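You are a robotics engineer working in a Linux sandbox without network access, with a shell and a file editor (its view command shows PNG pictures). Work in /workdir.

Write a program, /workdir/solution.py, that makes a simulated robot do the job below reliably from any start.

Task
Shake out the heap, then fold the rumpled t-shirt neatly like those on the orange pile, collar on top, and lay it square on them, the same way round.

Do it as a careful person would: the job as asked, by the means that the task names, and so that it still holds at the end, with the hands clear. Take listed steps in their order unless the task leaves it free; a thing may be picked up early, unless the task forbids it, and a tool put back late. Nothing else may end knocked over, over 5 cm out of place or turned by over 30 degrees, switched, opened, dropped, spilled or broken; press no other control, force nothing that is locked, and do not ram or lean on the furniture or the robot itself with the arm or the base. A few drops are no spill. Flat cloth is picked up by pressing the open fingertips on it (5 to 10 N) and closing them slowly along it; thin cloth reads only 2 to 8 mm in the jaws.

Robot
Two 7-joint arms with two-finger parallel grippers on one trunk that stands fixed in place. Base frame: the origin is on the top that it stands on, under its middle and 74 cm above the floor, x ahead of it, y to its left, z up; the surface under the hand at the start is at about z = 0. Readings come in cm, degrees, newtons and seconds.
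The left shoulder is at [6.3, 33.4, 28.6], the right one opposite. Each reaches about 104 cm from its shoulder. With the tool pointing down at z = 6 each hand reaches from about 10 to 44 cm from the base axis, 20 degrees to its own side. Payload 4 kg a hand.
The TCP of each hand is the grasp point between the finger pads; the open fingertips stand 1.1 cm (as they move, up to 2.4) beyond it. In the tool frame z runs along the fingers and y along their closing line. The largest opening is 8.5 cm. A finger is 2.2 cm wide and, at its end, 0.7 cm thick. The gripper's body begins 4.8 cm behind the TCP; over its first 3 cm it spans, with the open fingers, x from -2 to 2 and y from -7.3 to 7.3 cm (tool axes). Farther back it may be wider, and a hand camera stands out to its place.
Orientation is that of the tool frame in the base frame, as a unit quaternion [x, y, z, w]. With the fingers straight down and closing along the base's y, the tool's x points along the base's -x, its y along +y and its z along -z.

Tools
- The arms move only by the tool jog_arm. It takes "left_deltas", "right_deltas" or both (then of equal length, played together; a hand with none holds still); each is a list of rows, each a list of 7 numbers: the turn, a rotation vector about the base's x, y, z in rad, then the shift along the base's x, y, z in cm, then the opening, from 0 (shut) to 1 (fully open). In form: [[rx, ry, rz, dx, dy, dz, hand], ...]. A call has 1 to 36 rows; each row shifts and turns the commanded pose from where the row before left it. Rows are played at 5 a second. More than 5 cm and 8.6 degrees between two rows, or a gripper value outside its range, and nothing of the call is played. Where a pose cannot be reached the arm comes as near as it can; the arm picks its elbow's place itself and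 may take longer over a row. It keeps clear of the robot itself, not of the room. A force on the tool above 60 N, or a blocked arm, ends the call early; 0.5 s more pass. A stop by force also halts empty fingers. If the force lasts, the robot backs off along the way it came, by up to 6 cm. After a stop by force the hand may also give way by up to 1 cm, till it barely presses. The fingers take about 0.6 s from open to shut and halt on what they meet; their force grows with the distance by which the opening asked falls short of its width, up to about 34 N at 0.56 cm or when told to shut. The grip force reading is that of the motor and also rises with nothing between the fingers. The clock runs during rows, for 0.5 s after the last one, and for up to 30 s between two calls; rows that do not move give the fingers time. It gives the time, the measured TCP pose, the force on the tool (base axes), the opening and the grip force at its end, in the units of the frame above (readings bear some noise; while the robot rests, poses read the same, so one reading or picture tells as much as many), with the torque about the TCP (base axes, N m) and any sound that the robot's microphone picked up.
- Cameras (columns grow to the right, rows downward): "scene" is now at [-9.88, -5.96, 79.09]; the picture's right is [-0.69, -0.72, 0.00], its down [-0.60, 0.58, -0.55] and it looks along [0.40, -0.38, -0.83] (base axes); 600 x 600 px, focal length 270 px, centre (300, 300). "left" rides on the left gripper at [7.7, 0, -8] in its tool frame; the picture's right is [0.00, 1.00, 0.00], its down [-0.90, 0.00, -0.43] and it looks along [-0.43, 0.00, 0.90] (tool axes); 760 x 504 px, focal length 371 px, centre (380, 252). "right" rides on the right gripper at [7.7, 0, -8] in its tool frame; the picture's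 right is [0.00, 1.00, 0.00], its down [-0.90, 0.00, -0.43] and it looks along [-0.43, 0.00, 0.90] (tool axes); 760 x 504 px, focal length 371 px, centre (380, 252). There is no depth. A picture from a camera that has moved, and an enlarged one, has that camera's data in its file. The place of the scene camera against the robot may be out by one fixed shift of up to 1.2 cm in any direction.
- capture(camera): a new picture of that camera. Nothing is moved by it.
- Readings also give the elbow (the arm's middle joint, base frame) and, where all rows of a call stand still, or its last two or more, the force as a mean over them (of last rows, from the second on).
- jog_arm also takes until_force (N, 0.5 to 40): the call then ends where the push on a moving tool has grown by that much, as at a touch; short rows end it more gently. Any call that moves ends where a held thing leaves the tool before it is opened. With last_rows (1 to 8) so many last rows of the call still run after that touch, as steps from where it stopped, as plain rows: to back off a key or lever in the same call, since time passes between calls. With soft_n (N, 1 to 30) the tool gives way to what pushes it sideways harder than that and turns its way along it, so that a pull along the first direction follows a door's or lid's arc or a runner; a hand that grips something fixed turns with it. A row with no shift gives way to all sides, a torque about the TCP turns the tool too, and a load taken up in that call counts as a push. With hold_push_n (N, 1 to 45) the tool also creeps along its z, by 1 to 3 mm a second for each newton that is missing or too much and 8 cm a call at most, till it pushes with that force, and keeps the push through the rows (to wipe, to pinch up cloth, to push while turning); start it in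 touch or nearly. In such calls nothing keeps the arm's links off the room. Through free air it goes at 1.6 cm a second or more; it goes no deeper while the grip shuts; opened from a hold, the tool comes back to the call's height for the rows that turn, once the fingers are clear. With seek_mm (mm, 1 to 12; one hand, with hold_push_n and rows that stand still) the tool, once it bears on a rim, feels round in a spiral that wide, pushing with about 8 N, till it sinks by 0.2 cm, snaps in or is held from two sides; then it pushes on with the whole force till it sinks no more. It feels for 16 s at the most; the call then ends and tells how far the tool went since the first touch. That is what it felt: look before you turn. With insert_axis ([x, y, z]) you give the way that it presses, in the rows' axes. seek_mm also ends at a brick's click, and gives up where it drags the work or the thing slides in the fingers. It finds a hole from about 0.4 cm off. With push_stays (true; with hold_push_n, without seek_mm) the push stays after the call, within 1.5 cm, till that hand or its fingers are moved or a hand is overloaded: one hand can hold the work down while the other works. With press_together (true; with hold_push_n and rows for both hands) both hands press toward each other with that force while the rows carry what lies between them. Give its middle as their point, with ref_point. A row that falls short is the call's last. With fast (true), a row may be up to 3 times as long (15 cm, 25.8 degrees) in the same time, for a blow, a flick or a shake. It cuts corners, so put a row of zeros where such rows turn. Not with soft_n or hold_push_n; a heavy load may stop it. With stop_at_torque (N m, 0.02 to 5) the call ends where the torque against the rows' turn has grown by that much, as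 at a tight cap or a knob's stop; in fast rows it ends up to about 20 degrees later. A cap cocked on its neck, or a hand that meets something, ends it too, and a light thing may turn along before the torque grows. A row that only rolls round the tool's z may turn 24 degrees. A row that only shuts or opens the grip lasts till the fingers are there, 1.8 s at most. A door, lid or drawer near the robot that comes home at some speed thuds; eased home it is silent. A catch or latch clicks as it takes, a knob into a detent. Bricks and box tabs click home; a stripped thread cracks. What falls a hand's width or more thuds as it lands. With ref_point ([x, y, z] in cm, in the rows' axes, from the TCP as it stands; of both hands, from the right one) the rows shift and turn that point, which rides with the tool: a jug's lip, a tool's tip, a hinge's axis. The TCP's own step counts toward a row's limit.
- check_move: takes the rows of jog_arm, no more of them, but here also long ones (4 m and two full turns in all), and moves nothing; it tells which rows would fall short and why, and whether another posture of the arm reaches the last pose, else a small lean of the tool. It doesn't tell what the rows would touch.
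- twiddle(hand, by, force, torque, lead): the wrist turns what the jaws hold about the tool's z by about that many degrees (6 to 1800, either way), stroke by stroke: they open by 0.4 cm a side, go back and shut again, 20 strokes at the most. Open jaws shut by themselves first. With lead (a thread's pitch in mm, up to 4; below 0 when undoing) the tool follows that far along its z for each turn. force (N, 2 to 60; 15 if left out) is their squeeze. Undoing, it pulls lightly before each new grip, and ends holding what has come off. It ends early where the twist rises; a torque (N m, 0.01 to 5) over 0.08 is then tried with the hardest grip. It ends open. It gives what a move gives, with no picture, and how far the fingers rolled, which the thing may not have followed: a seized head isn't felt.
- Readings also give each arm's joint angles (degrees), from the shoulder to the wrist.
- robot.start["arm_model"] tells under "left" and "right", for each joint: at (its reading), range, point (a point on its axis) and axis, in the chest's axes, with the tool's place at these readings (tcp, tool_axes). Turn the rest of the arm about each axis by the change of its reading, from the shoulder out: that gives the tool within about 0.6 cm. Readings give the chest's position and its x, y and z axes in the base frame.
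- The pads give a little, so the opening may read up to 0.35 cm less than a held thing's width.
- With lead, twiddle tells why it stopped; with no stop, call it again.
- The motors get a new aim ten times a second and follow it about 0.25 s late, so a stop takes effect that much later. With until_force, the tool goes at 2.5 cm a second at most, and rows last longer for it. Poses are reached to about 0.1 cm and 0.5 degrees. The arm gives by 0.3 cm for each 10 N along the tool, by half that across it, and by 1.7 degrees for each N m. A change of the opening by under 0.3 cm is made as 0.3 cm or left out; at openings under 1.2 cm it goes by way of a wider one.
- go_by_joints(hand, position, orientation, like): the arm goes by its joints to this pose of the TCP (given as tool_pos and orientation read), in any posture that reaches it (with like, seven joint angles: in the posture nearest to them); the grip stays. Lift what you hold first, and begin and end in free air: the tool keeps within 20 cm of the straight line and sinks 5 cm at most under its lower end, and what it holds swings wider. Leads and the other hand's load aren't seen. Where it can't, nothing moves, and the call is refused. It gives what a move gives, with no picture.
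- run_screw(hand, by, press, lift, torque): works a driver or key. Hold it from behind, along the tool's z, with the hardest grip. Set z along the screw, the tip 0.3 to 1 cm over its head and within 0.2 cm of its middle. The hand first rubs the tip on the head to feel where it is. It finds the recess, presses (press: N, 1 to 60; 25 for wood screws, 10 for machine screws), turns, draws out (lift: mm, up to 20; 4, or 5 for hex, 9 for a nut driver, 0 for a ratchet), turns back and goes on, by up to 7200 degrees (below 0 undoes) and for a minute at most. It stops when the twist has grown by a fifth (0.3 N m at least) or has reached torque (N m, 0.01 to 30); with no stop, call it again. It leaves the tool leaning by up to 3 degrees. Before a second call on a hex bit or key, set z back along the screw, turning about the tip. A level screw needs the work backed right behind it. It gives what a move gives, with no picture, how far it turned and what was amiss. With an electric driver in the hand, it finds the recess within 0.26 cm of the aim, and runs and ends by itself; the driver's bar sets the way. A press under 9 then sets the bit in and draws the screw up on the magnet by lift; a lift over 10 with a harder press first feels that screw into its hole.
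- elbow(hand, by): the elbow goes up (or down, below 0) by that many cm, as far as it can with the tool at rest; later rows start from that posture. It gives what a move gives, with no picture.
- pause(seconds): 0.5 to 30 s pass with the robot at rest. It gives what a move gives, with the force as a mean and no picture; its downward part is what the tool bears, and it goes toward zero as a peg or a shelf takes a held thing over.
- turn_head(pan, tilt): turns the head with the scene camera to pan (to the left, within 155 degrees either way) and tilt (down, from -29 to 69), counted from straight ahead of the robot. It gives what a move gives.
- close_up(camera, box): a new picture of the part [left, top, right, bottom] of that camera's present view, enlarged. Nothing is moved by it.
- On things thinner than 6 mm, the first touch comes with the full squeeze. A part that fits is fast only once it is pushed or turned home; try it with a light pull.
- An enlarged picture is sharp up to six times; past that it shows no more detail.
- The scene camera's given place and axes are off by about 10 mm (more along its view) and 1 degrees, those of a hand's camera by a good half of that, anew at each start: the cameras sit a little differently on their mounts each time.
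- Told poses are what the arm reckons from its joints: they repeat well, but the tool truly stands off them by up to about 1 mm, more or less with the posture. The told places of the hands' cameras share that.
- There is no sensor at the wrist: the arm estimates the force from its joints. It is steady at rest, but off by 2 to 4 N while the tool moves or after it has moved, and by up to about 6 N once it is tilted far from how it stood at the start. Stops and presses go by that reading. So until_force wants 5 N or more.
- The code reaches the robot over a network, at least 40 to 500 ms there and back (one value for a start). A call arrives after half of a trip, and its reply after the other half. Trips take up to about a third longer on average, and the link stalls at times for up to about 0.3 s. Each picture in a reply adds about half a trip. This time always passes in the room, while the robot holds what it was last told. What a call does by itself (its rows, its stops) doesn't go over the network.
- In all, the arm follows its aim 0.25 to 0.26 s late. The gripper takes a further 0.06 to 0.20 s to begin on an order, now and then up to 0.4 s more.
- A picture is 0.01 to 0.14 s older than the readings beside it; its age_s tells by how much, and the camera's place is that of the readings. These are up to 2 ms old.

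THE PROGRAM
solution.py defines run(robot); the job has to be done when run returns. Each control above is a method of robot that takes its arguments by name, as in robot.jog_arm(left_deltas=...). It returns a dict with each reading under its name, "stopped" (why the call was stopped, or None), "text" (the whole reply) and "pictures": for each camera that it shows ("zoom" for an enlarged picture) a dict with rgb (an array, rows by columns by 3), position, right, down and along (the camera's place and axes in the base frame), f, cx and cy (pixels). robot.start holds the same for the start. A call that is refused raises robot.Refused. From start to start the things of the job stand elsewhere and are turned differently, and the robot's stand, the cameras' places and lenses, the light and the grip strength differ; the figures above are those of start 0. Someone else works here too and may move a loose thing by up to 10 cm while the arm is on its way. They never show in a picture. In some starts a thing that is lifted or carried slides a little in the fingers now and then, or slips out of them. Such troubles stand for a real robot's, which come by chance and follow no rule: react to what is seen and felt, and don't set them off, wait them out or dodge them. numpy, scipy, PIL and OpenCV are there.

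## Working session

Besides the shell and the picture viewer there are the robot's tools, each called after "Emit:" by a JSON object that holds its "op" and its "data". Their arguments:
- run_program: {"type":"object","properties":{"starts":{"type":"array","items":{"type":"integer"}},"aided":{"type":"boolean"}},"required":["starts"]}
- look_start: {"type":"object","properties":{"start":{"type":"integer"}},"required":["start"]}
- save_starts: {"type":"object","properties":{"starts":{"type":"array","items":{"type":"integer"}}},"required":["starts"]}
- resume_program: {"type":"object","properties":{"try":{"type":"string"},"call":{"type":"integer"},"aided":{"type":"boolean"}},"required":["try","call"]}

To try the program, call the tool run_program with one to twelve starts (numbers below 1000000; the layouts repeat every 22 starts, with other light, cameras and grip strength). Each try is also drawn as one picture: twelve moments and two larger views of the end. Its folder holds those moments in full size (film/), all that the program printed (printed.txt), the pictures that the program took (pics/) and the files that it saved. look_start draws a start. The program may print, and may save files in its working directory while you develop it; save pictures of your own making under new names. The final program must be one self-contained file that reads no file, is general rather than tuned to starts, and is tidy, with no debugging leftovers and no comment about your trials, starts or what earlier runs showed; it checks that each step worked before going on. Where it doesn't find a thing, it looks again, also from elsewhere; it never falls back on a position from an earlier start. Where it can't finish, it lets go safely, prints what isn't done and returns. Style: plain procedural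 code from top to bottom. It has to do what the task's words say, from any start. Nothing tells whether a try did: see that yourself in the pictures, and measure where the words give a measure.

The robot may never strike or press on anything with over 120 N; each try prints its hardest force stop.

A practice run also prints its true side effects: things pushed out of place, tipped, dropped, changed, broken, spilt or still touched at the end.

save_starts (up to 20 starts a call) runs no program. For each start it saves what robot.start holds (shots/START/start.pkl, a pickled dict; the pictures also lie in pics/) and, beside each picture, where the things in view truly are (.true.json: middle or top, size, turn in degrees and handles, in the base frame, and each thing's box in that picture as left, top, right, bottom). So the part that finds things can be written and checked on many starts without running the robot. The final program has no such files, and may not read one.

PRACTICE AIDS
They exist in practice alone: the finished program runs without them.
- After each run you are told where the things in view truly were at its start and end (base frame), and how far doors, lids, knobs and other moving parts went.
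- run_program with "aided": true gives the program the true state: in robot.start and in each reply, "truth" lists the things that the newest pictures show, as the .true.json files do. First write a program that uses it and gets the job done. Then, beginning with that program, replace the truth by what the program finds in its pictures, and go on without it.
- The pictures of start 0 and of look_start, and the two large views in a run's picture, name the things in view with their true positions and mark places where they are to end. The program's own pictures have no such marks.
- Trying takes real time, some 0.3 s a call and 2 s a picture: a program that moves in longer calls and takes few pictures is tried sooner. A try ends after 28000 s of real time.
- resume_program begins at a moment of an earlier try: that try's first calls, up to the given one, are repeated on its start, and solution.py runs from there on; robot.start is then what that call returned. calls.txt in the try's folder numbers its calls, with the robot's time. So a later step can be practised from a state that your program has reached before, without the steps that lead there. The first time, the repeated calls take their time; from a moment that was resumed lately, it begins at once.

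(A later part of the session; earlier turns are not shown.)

View /workdir/view/m1.png

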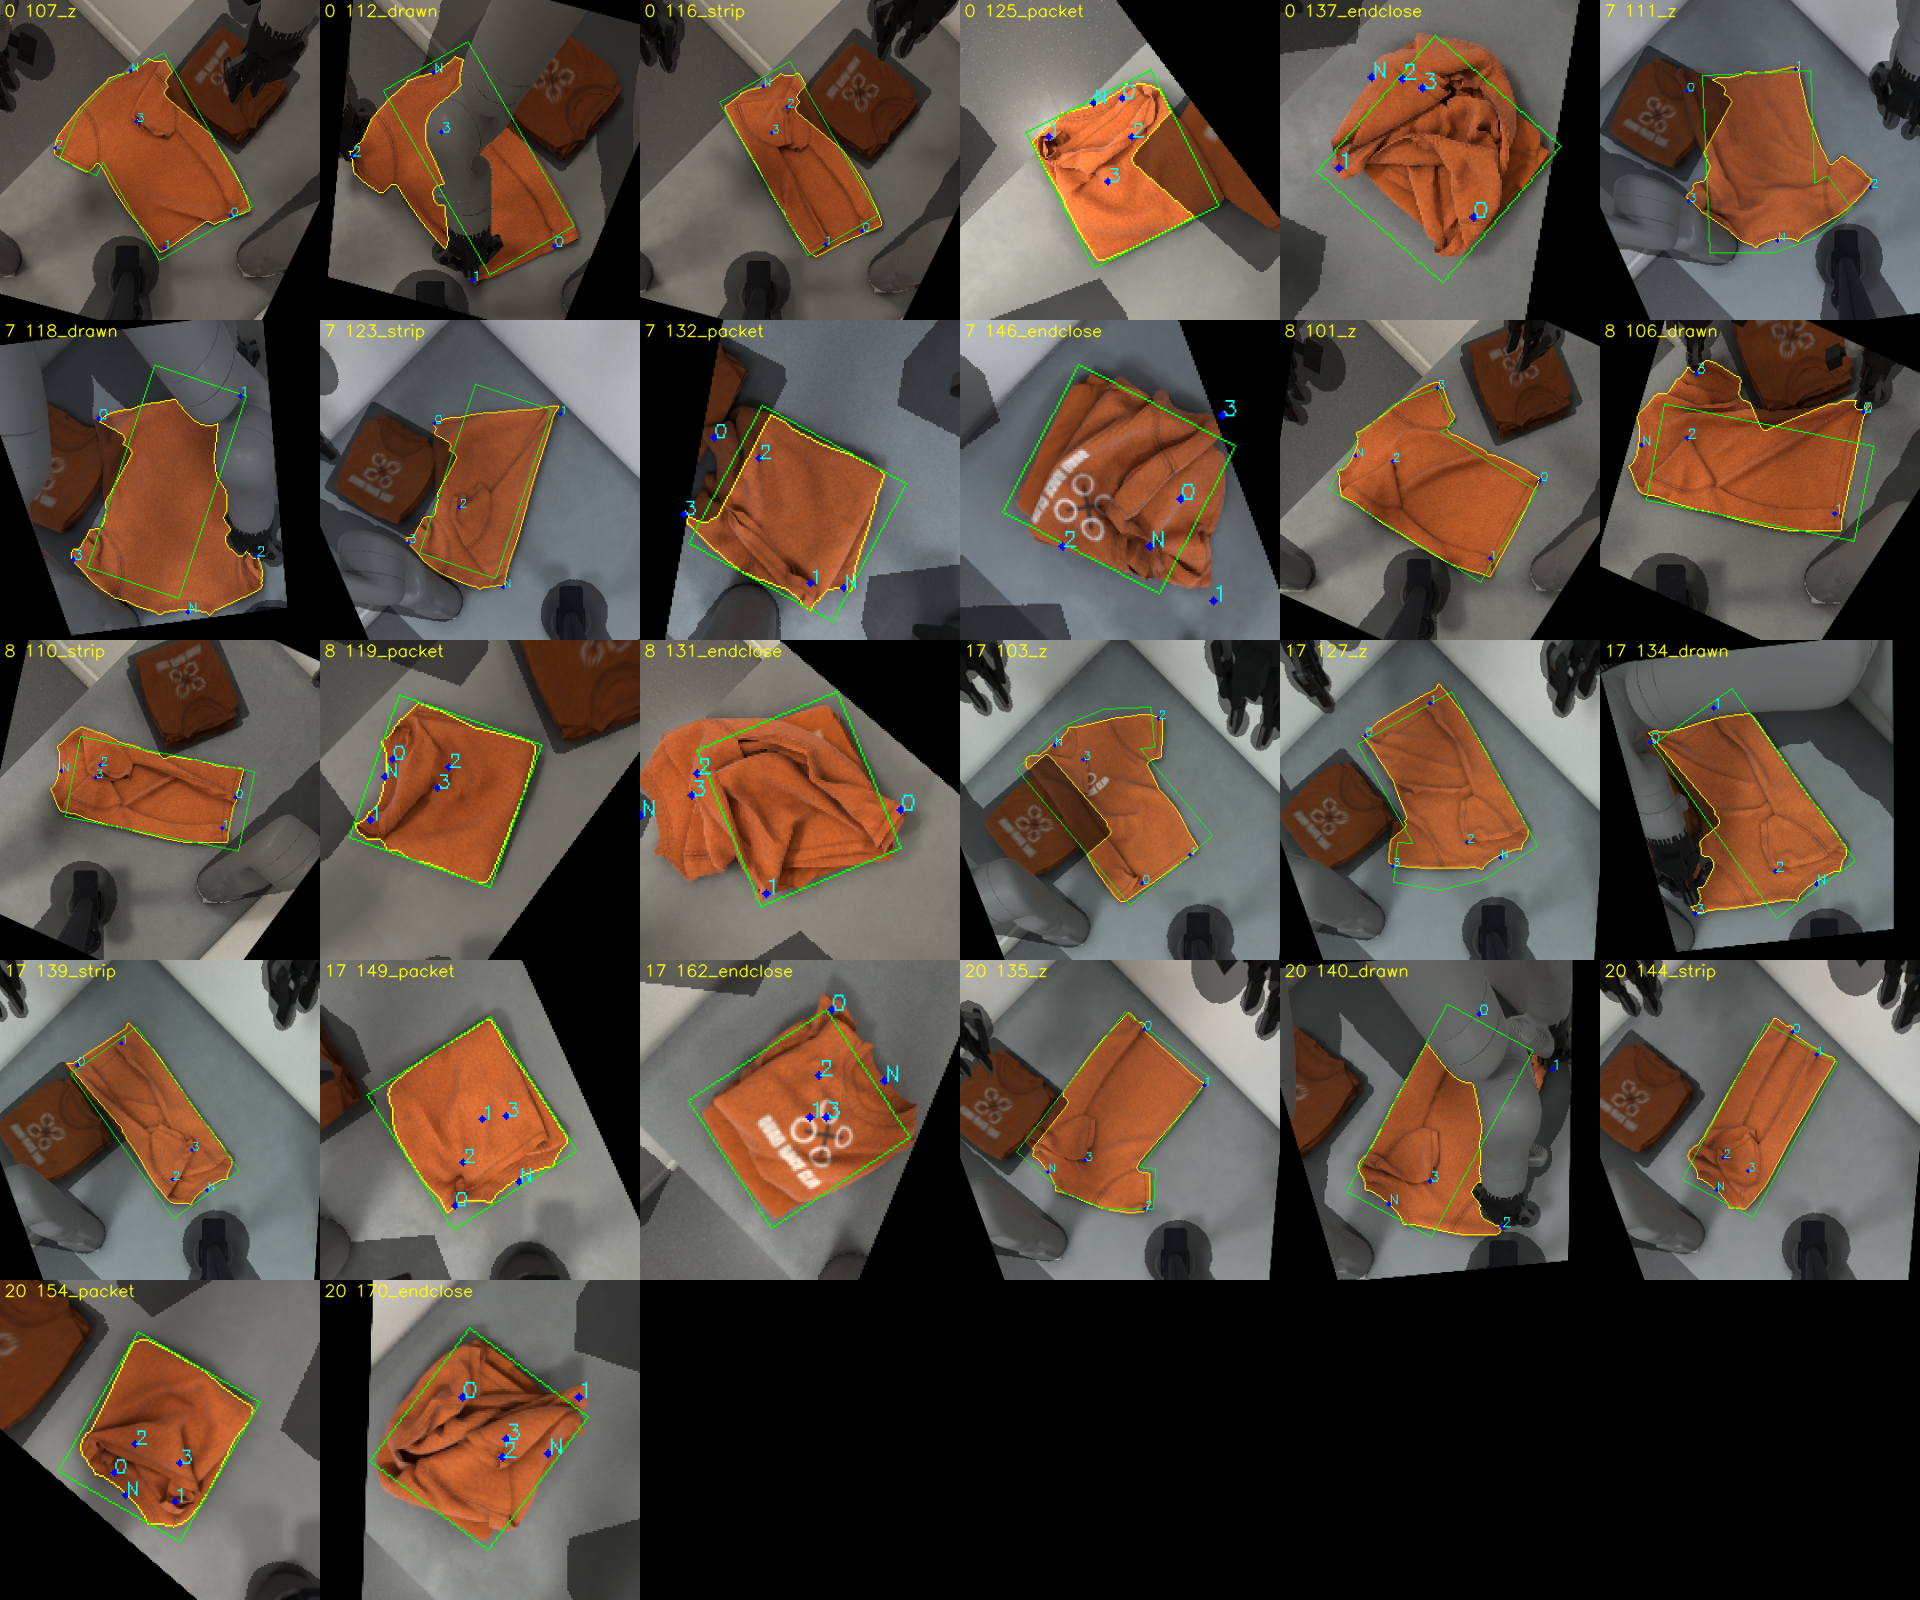

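View /workdir/view/m2.png

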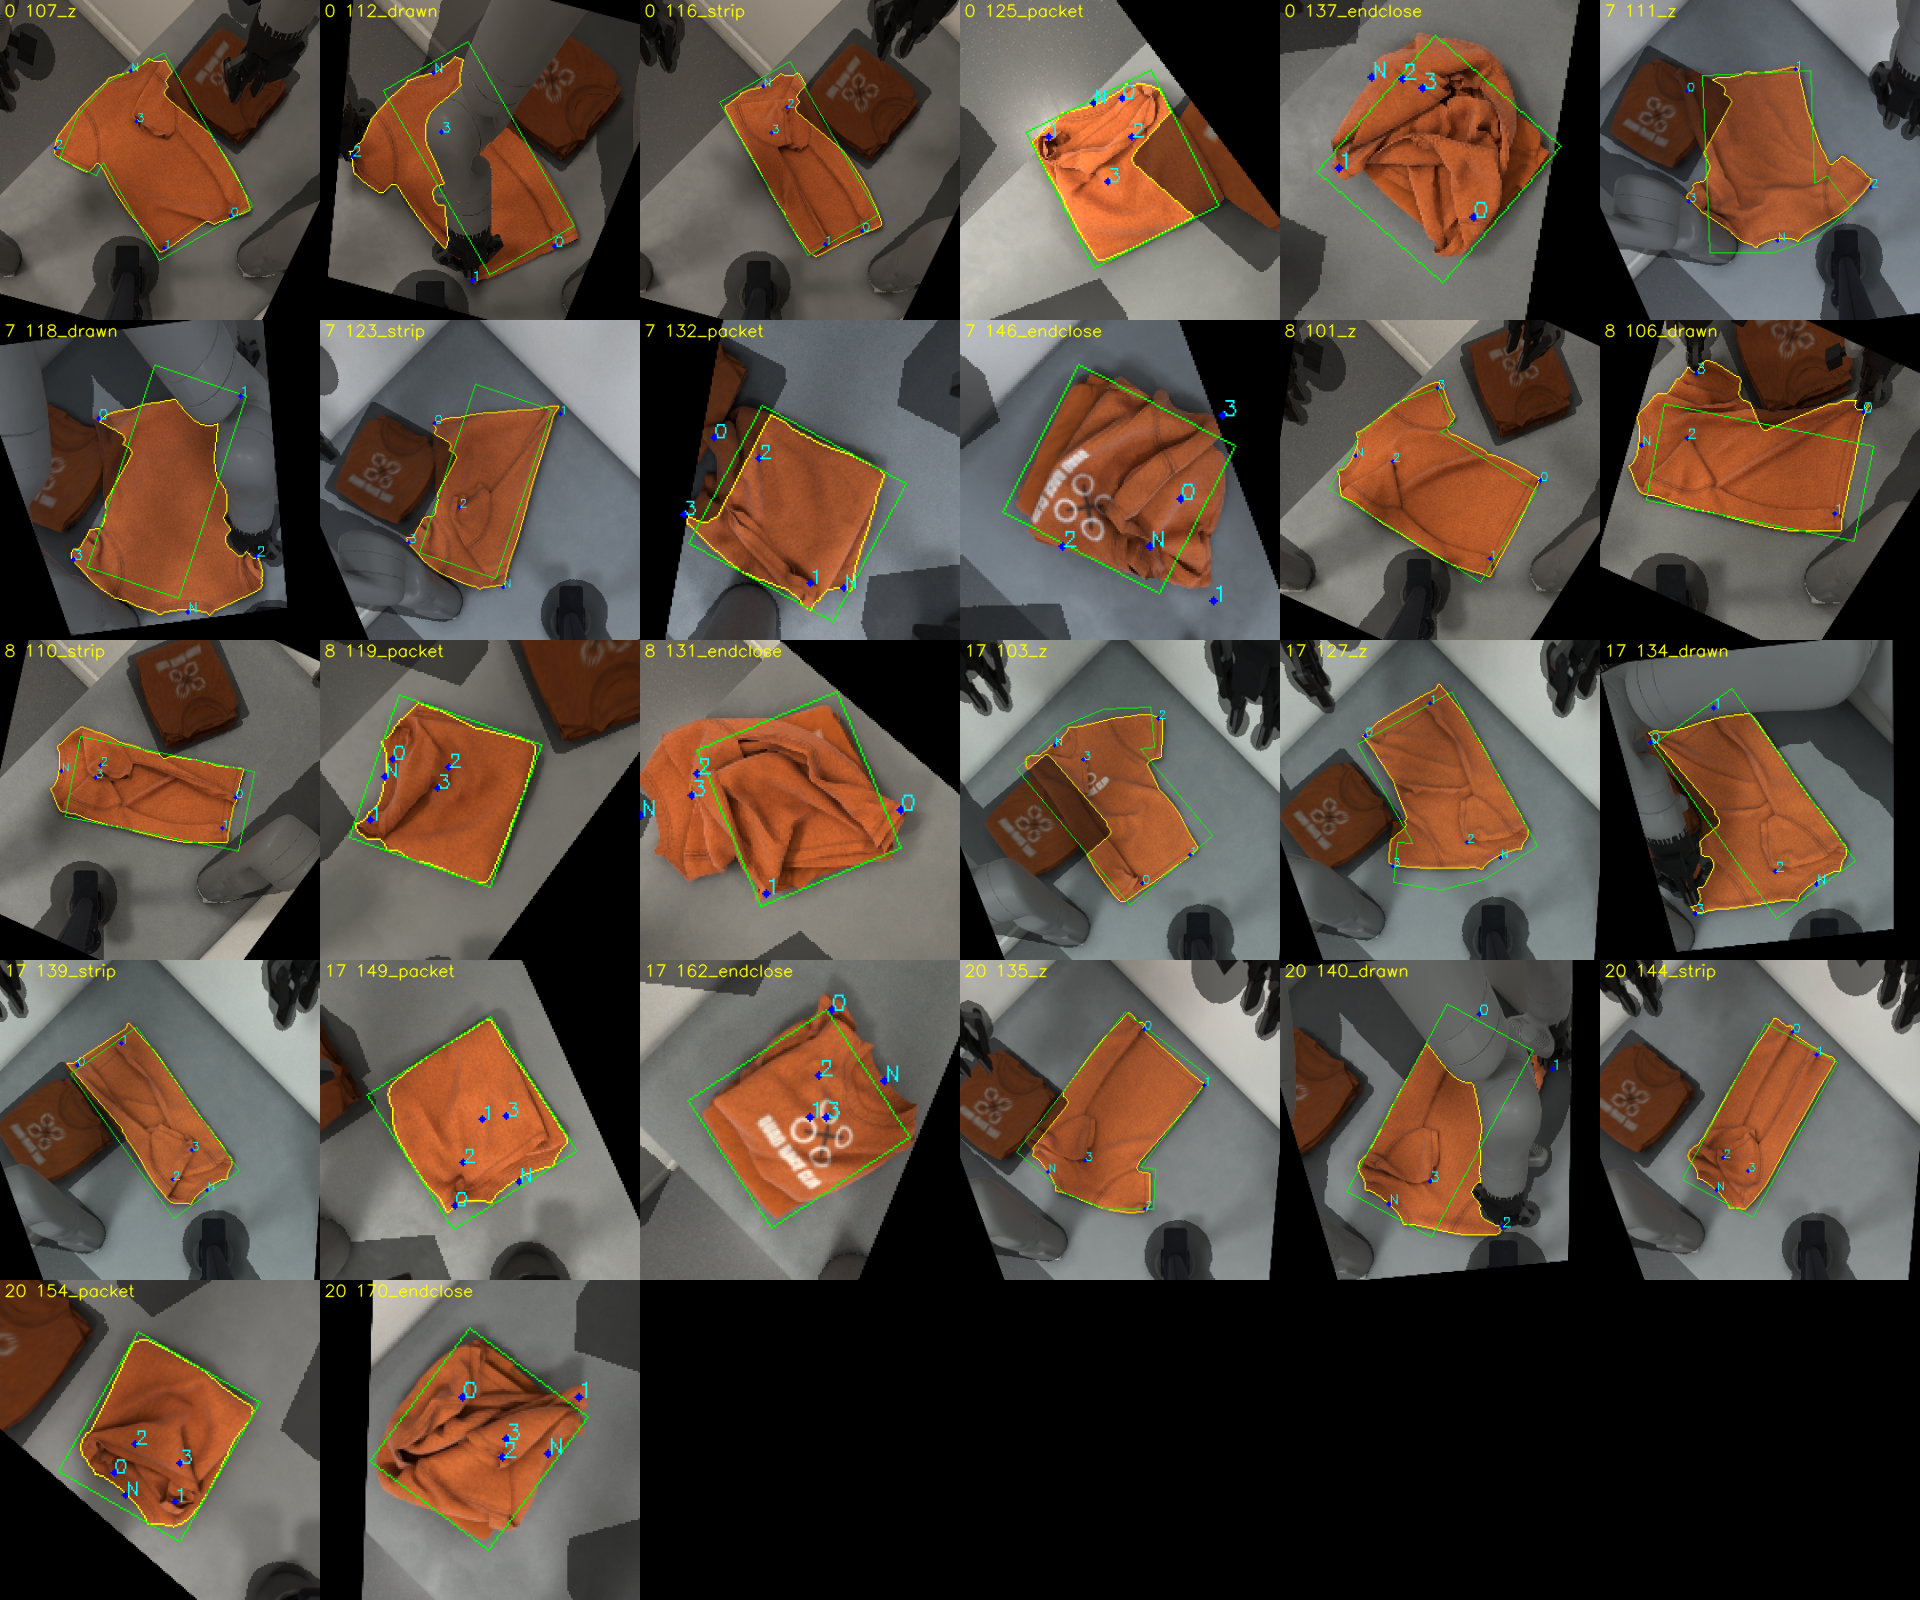

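View /workdir/view/m.png

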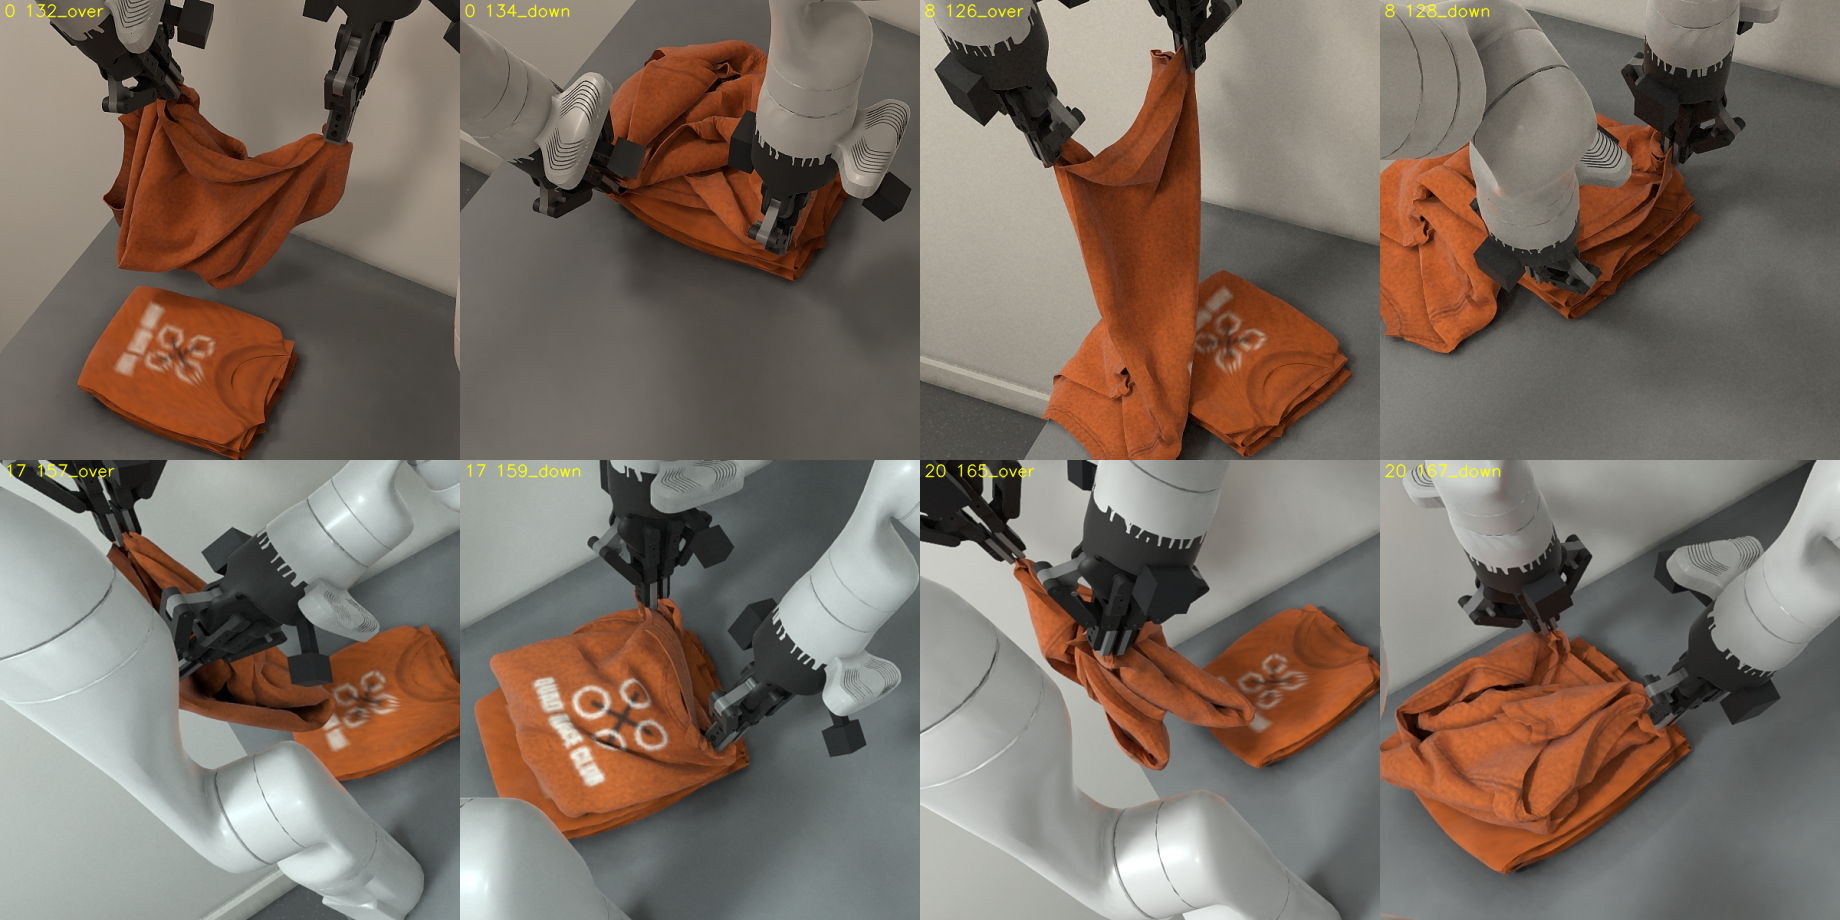

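```bash
cd /workdir; sed -i "2s/.*/exec(open('\/workdir\/dev\/t_z.py').read().split('\\\\nif __name__')[0])/" dev/t_fr.py; python3 dev/t_fr.py 015 4 13 packet 0 8 17 20 && cp view/m.png view/m1.png &&  python3 dev/t_fr.py 015 6 8 strip 0 8 17 20 13 6 && python3 -c "
import cv2,numpy as np
a,b=cv2.imread('view/m1.png'),cv2.imread('view/m.png'); w=max(a.shape[1],b.shape[1]); p=lambda i:np.pad(i,((0,0),(0,w-i.shape[1]),(0,0))); cv2.imwrite('view/m2.png',np.vstack([p(b),p(a)]))" || rm view/m2.png; for s in 0 8 17 20; do echo $s; grep -A14 -E '^! halve|^stack' runs/015_start$s/log.txt | grep -E 'jog_arm14' | cut -c1-200; done
```

```text
(468, 1872, 3)
(496, 1728, 3)
0
[119 jog_arm14 t=275.0 wall=49/3034] L[ 13.8 -13.7   3. ] y-15 l-19,5 w0.36 F[-1.3 -4.5  8.4] R[ 21.4 -30.1   2.8] y-45 l-21,21 w0.24 F[-3.9 -1.3  9.7]  
[128 jog_arm14 t=297.1 wall=58/3223] L[47.4  7.   3.3] y-64 l18,-36 w0.52 F[4.7 1.8 9.7] R[55.5 -9.4  3.1] y-63 l0,-0 w0.24 F[1.  2.9 6.7]  
8
[113 jog_arm14 t=275.0 wall=69/2989] L[ 18.5 -32.9   2.8] y-148 l-34,-21 w0.33 F[-0.4 -5.  13.1] R[ 34.4 -36.8   2.9] y-12 l-10,2 w0.73 F[-1.1 -3.2  8.1]  
[120 jog_arm14 t=291.4 wall=5/3101] L[27.3 10.9 10.2] y-19 l0,0 w3.96 F[ 0.1 -3.  -1.3] R[45.1  3.  10.3] y-19 l0,0 w4.07 F[ 1.  -1.  -0.5]  
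[122 jog_arm14 t=297.0 wall=49/3165] L[26.8  9.2  2.8] y-20 l-0,0 w0.33 F[ 0.3 -0.3  6.8] R[44.6  1.4  3.2] y-19 l-0,-0 w0.33 F[0.5 3.8 6.6]  
17
[143 jog_arm14 t=329.6 wall=35/3300] L[50.4 32.6  2.6] y-56 l0,-0 w0.33 F[3.  1.6 7.4] R[58.5 20.5  2.8] y-101 l6,29 w0.17 F[ 1.2 -3.6  7.1]  
[153 jog_arm14 t=358.6 wall=37/3436] L[15.8 13.3  3.2] y-42 l-8,7 w0.59 F[-2.7 -2.3  7. ] R[24.2 -3.4  2.9] y-42 l-15,13 w0.53 F[-3.5 -3.8  9.3]  
20
[148 jog_arm14 t=335.5 wall=29/3537] L[59.8 10.3  2.8] y75 l-2,-10 w0.25 F[ 3.3 -1.   7.1] R[50.6 -2.1  2.8] y105 l3,-10 w0.35 F[ 2.3 -0.2  7.8]  
[159 jog_arm14 t=360.1 wall=38/3660] L[26.5 30.9  3.1] y45 l-14,-14 w0.25 F[0.6 1.7 6.7] R[15.3 16.9  3. ] y45 l-14,-14 w0.47 F[-3.1  4.8  8.2]  
```

View /workdir/view/m2.png

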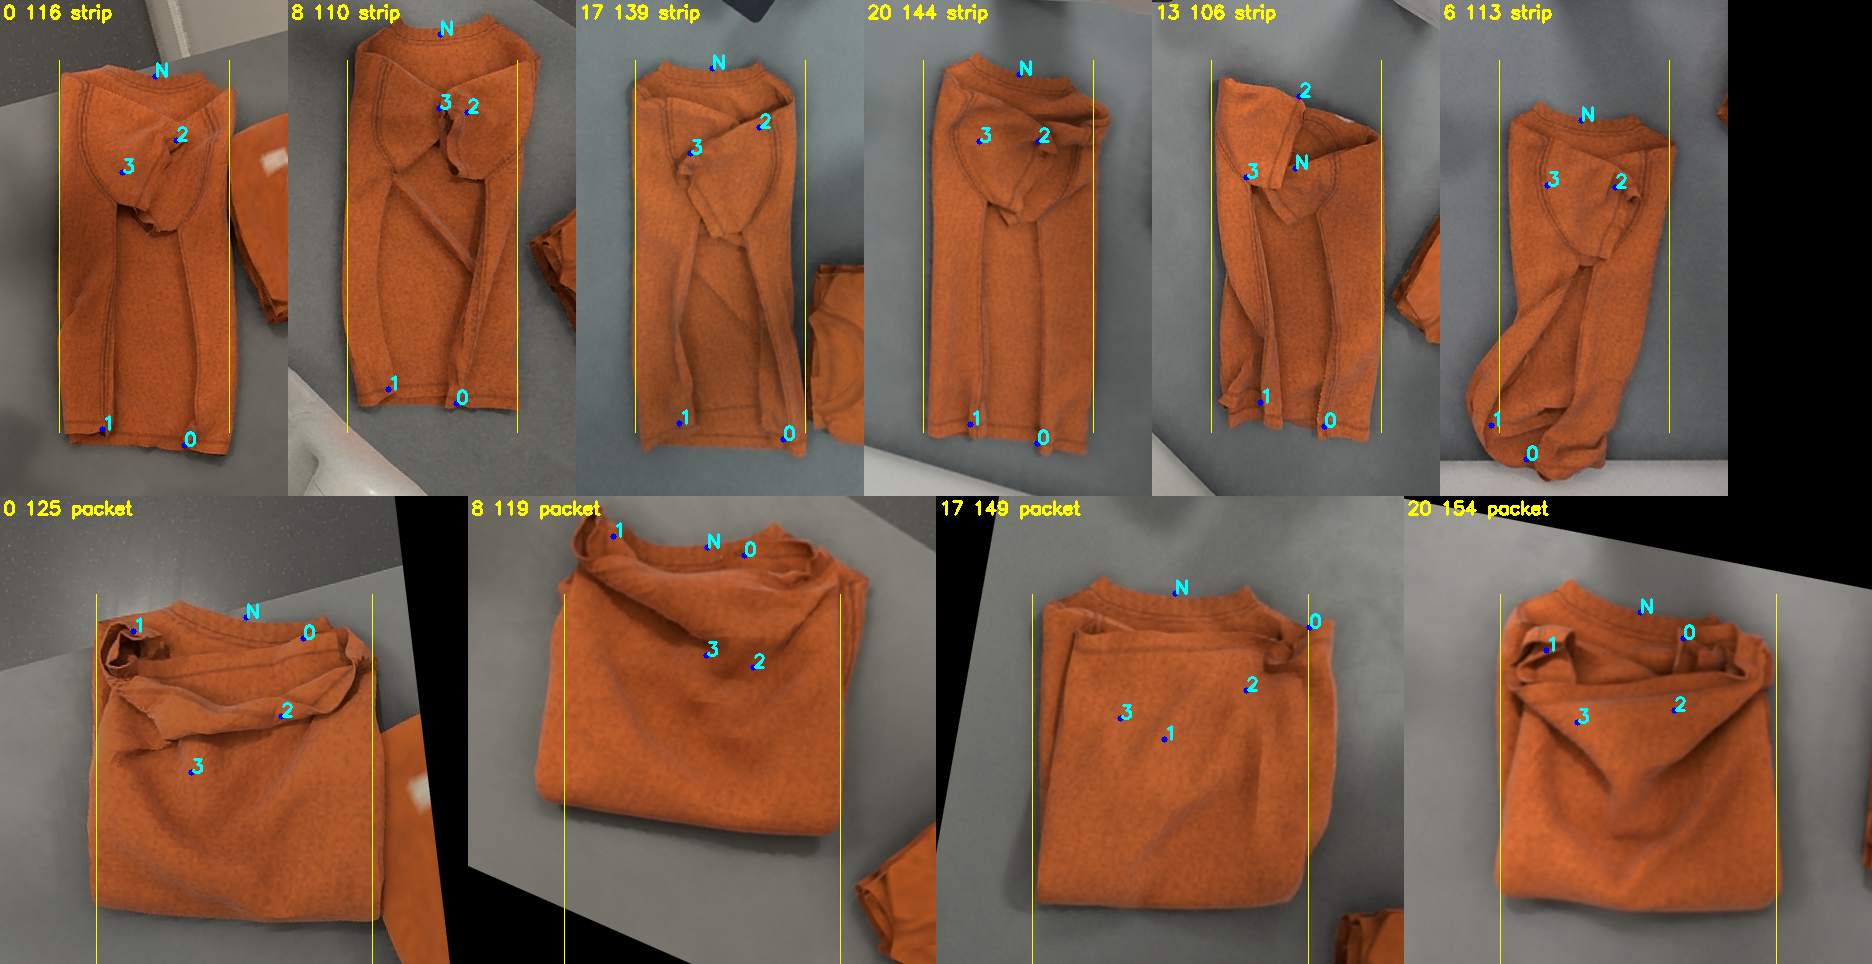

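```bash
cd /workdir; ls; wc -l src/*.py dev/*.py; ls runs | tail -15
```

```text
__pycache__
dev
pics
runs
shots
solution.py
src
start0
view
    67 src/10_basics.py
   115 src/20_camera.py
   273 src/30_arms.py
   227 src/40_moves.py
   131 src/50_looking.py
   193 src/60_table.py
   119 src/70_grips.py
   191 src/75_shirt.py
   173 src/80_opening.py
   291 src/85_folding.py
    62 src/99_run.py
    59 dev/devtools.py
     4 dev/e1.py
    26 dev/e2.py
    19 dev/e3.py
   120 dev/e4.py
    45 dev/e5.py
    13 dev/e6.py
     3 dev/ed.py
    37 dev/fakebot.py
    14 dev/kin.py
     9 dev/layouts.py
    53 dev/lib0.py
    81 dev/lib1.py
     6 dev/m.py
    14 dev/mont.py
     8 dev/offline.py
   162 dev/old2_75_shirt.py
   147 dev/old2_80_opening.py
   203 dev/old2_85_folding.py
   140 dev/old_80_opening.py
    71 dev/old_85_folding.py
     4 dev/raw.py
    27 dev/sum.py
    12 dev/t_agree.py
    10 dev/t_base.py
    16 dev/t_cal.py
    18 dev/t_close.py
     9 dev/t_corner.py
    76 dev/t_dry.py
    10 dev/t_el.py
    24 dev/t_fit.py
    22 dev/t_fr.py
    39 dev/t_ik.py
    14 dev/t_lay.py
    31 dev/t_map.py
    13 dev/t_pile.py
    12 dev/t_place.py
    16 dev/t_plan.py
     5 dev/t_post.py
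    11 dev/t_reach.py
    34 dev/t_room.py
    37 dev/t_seq.py
    30 dev/t_sheet.py
    10 dev/t_stack.py
    18 dev/t_stretch.py
    11 dev/t_stuck.py
     8 dev/t_sv.py
    13 dev/t_tail.py
    18 dev/t_tpl.py
    12 dev/t_two.py
    24 dev/t_z.py
    30 dev/t_zb.py
    22 dev/util.py
  3712 total
014_start7
014_start8
014_start9
015_start0
015_start1
015_start13
015_start17
015_start2
015_start20
015_start3
015_start5
015_start6
015_start7
015_start8
015_start9
```

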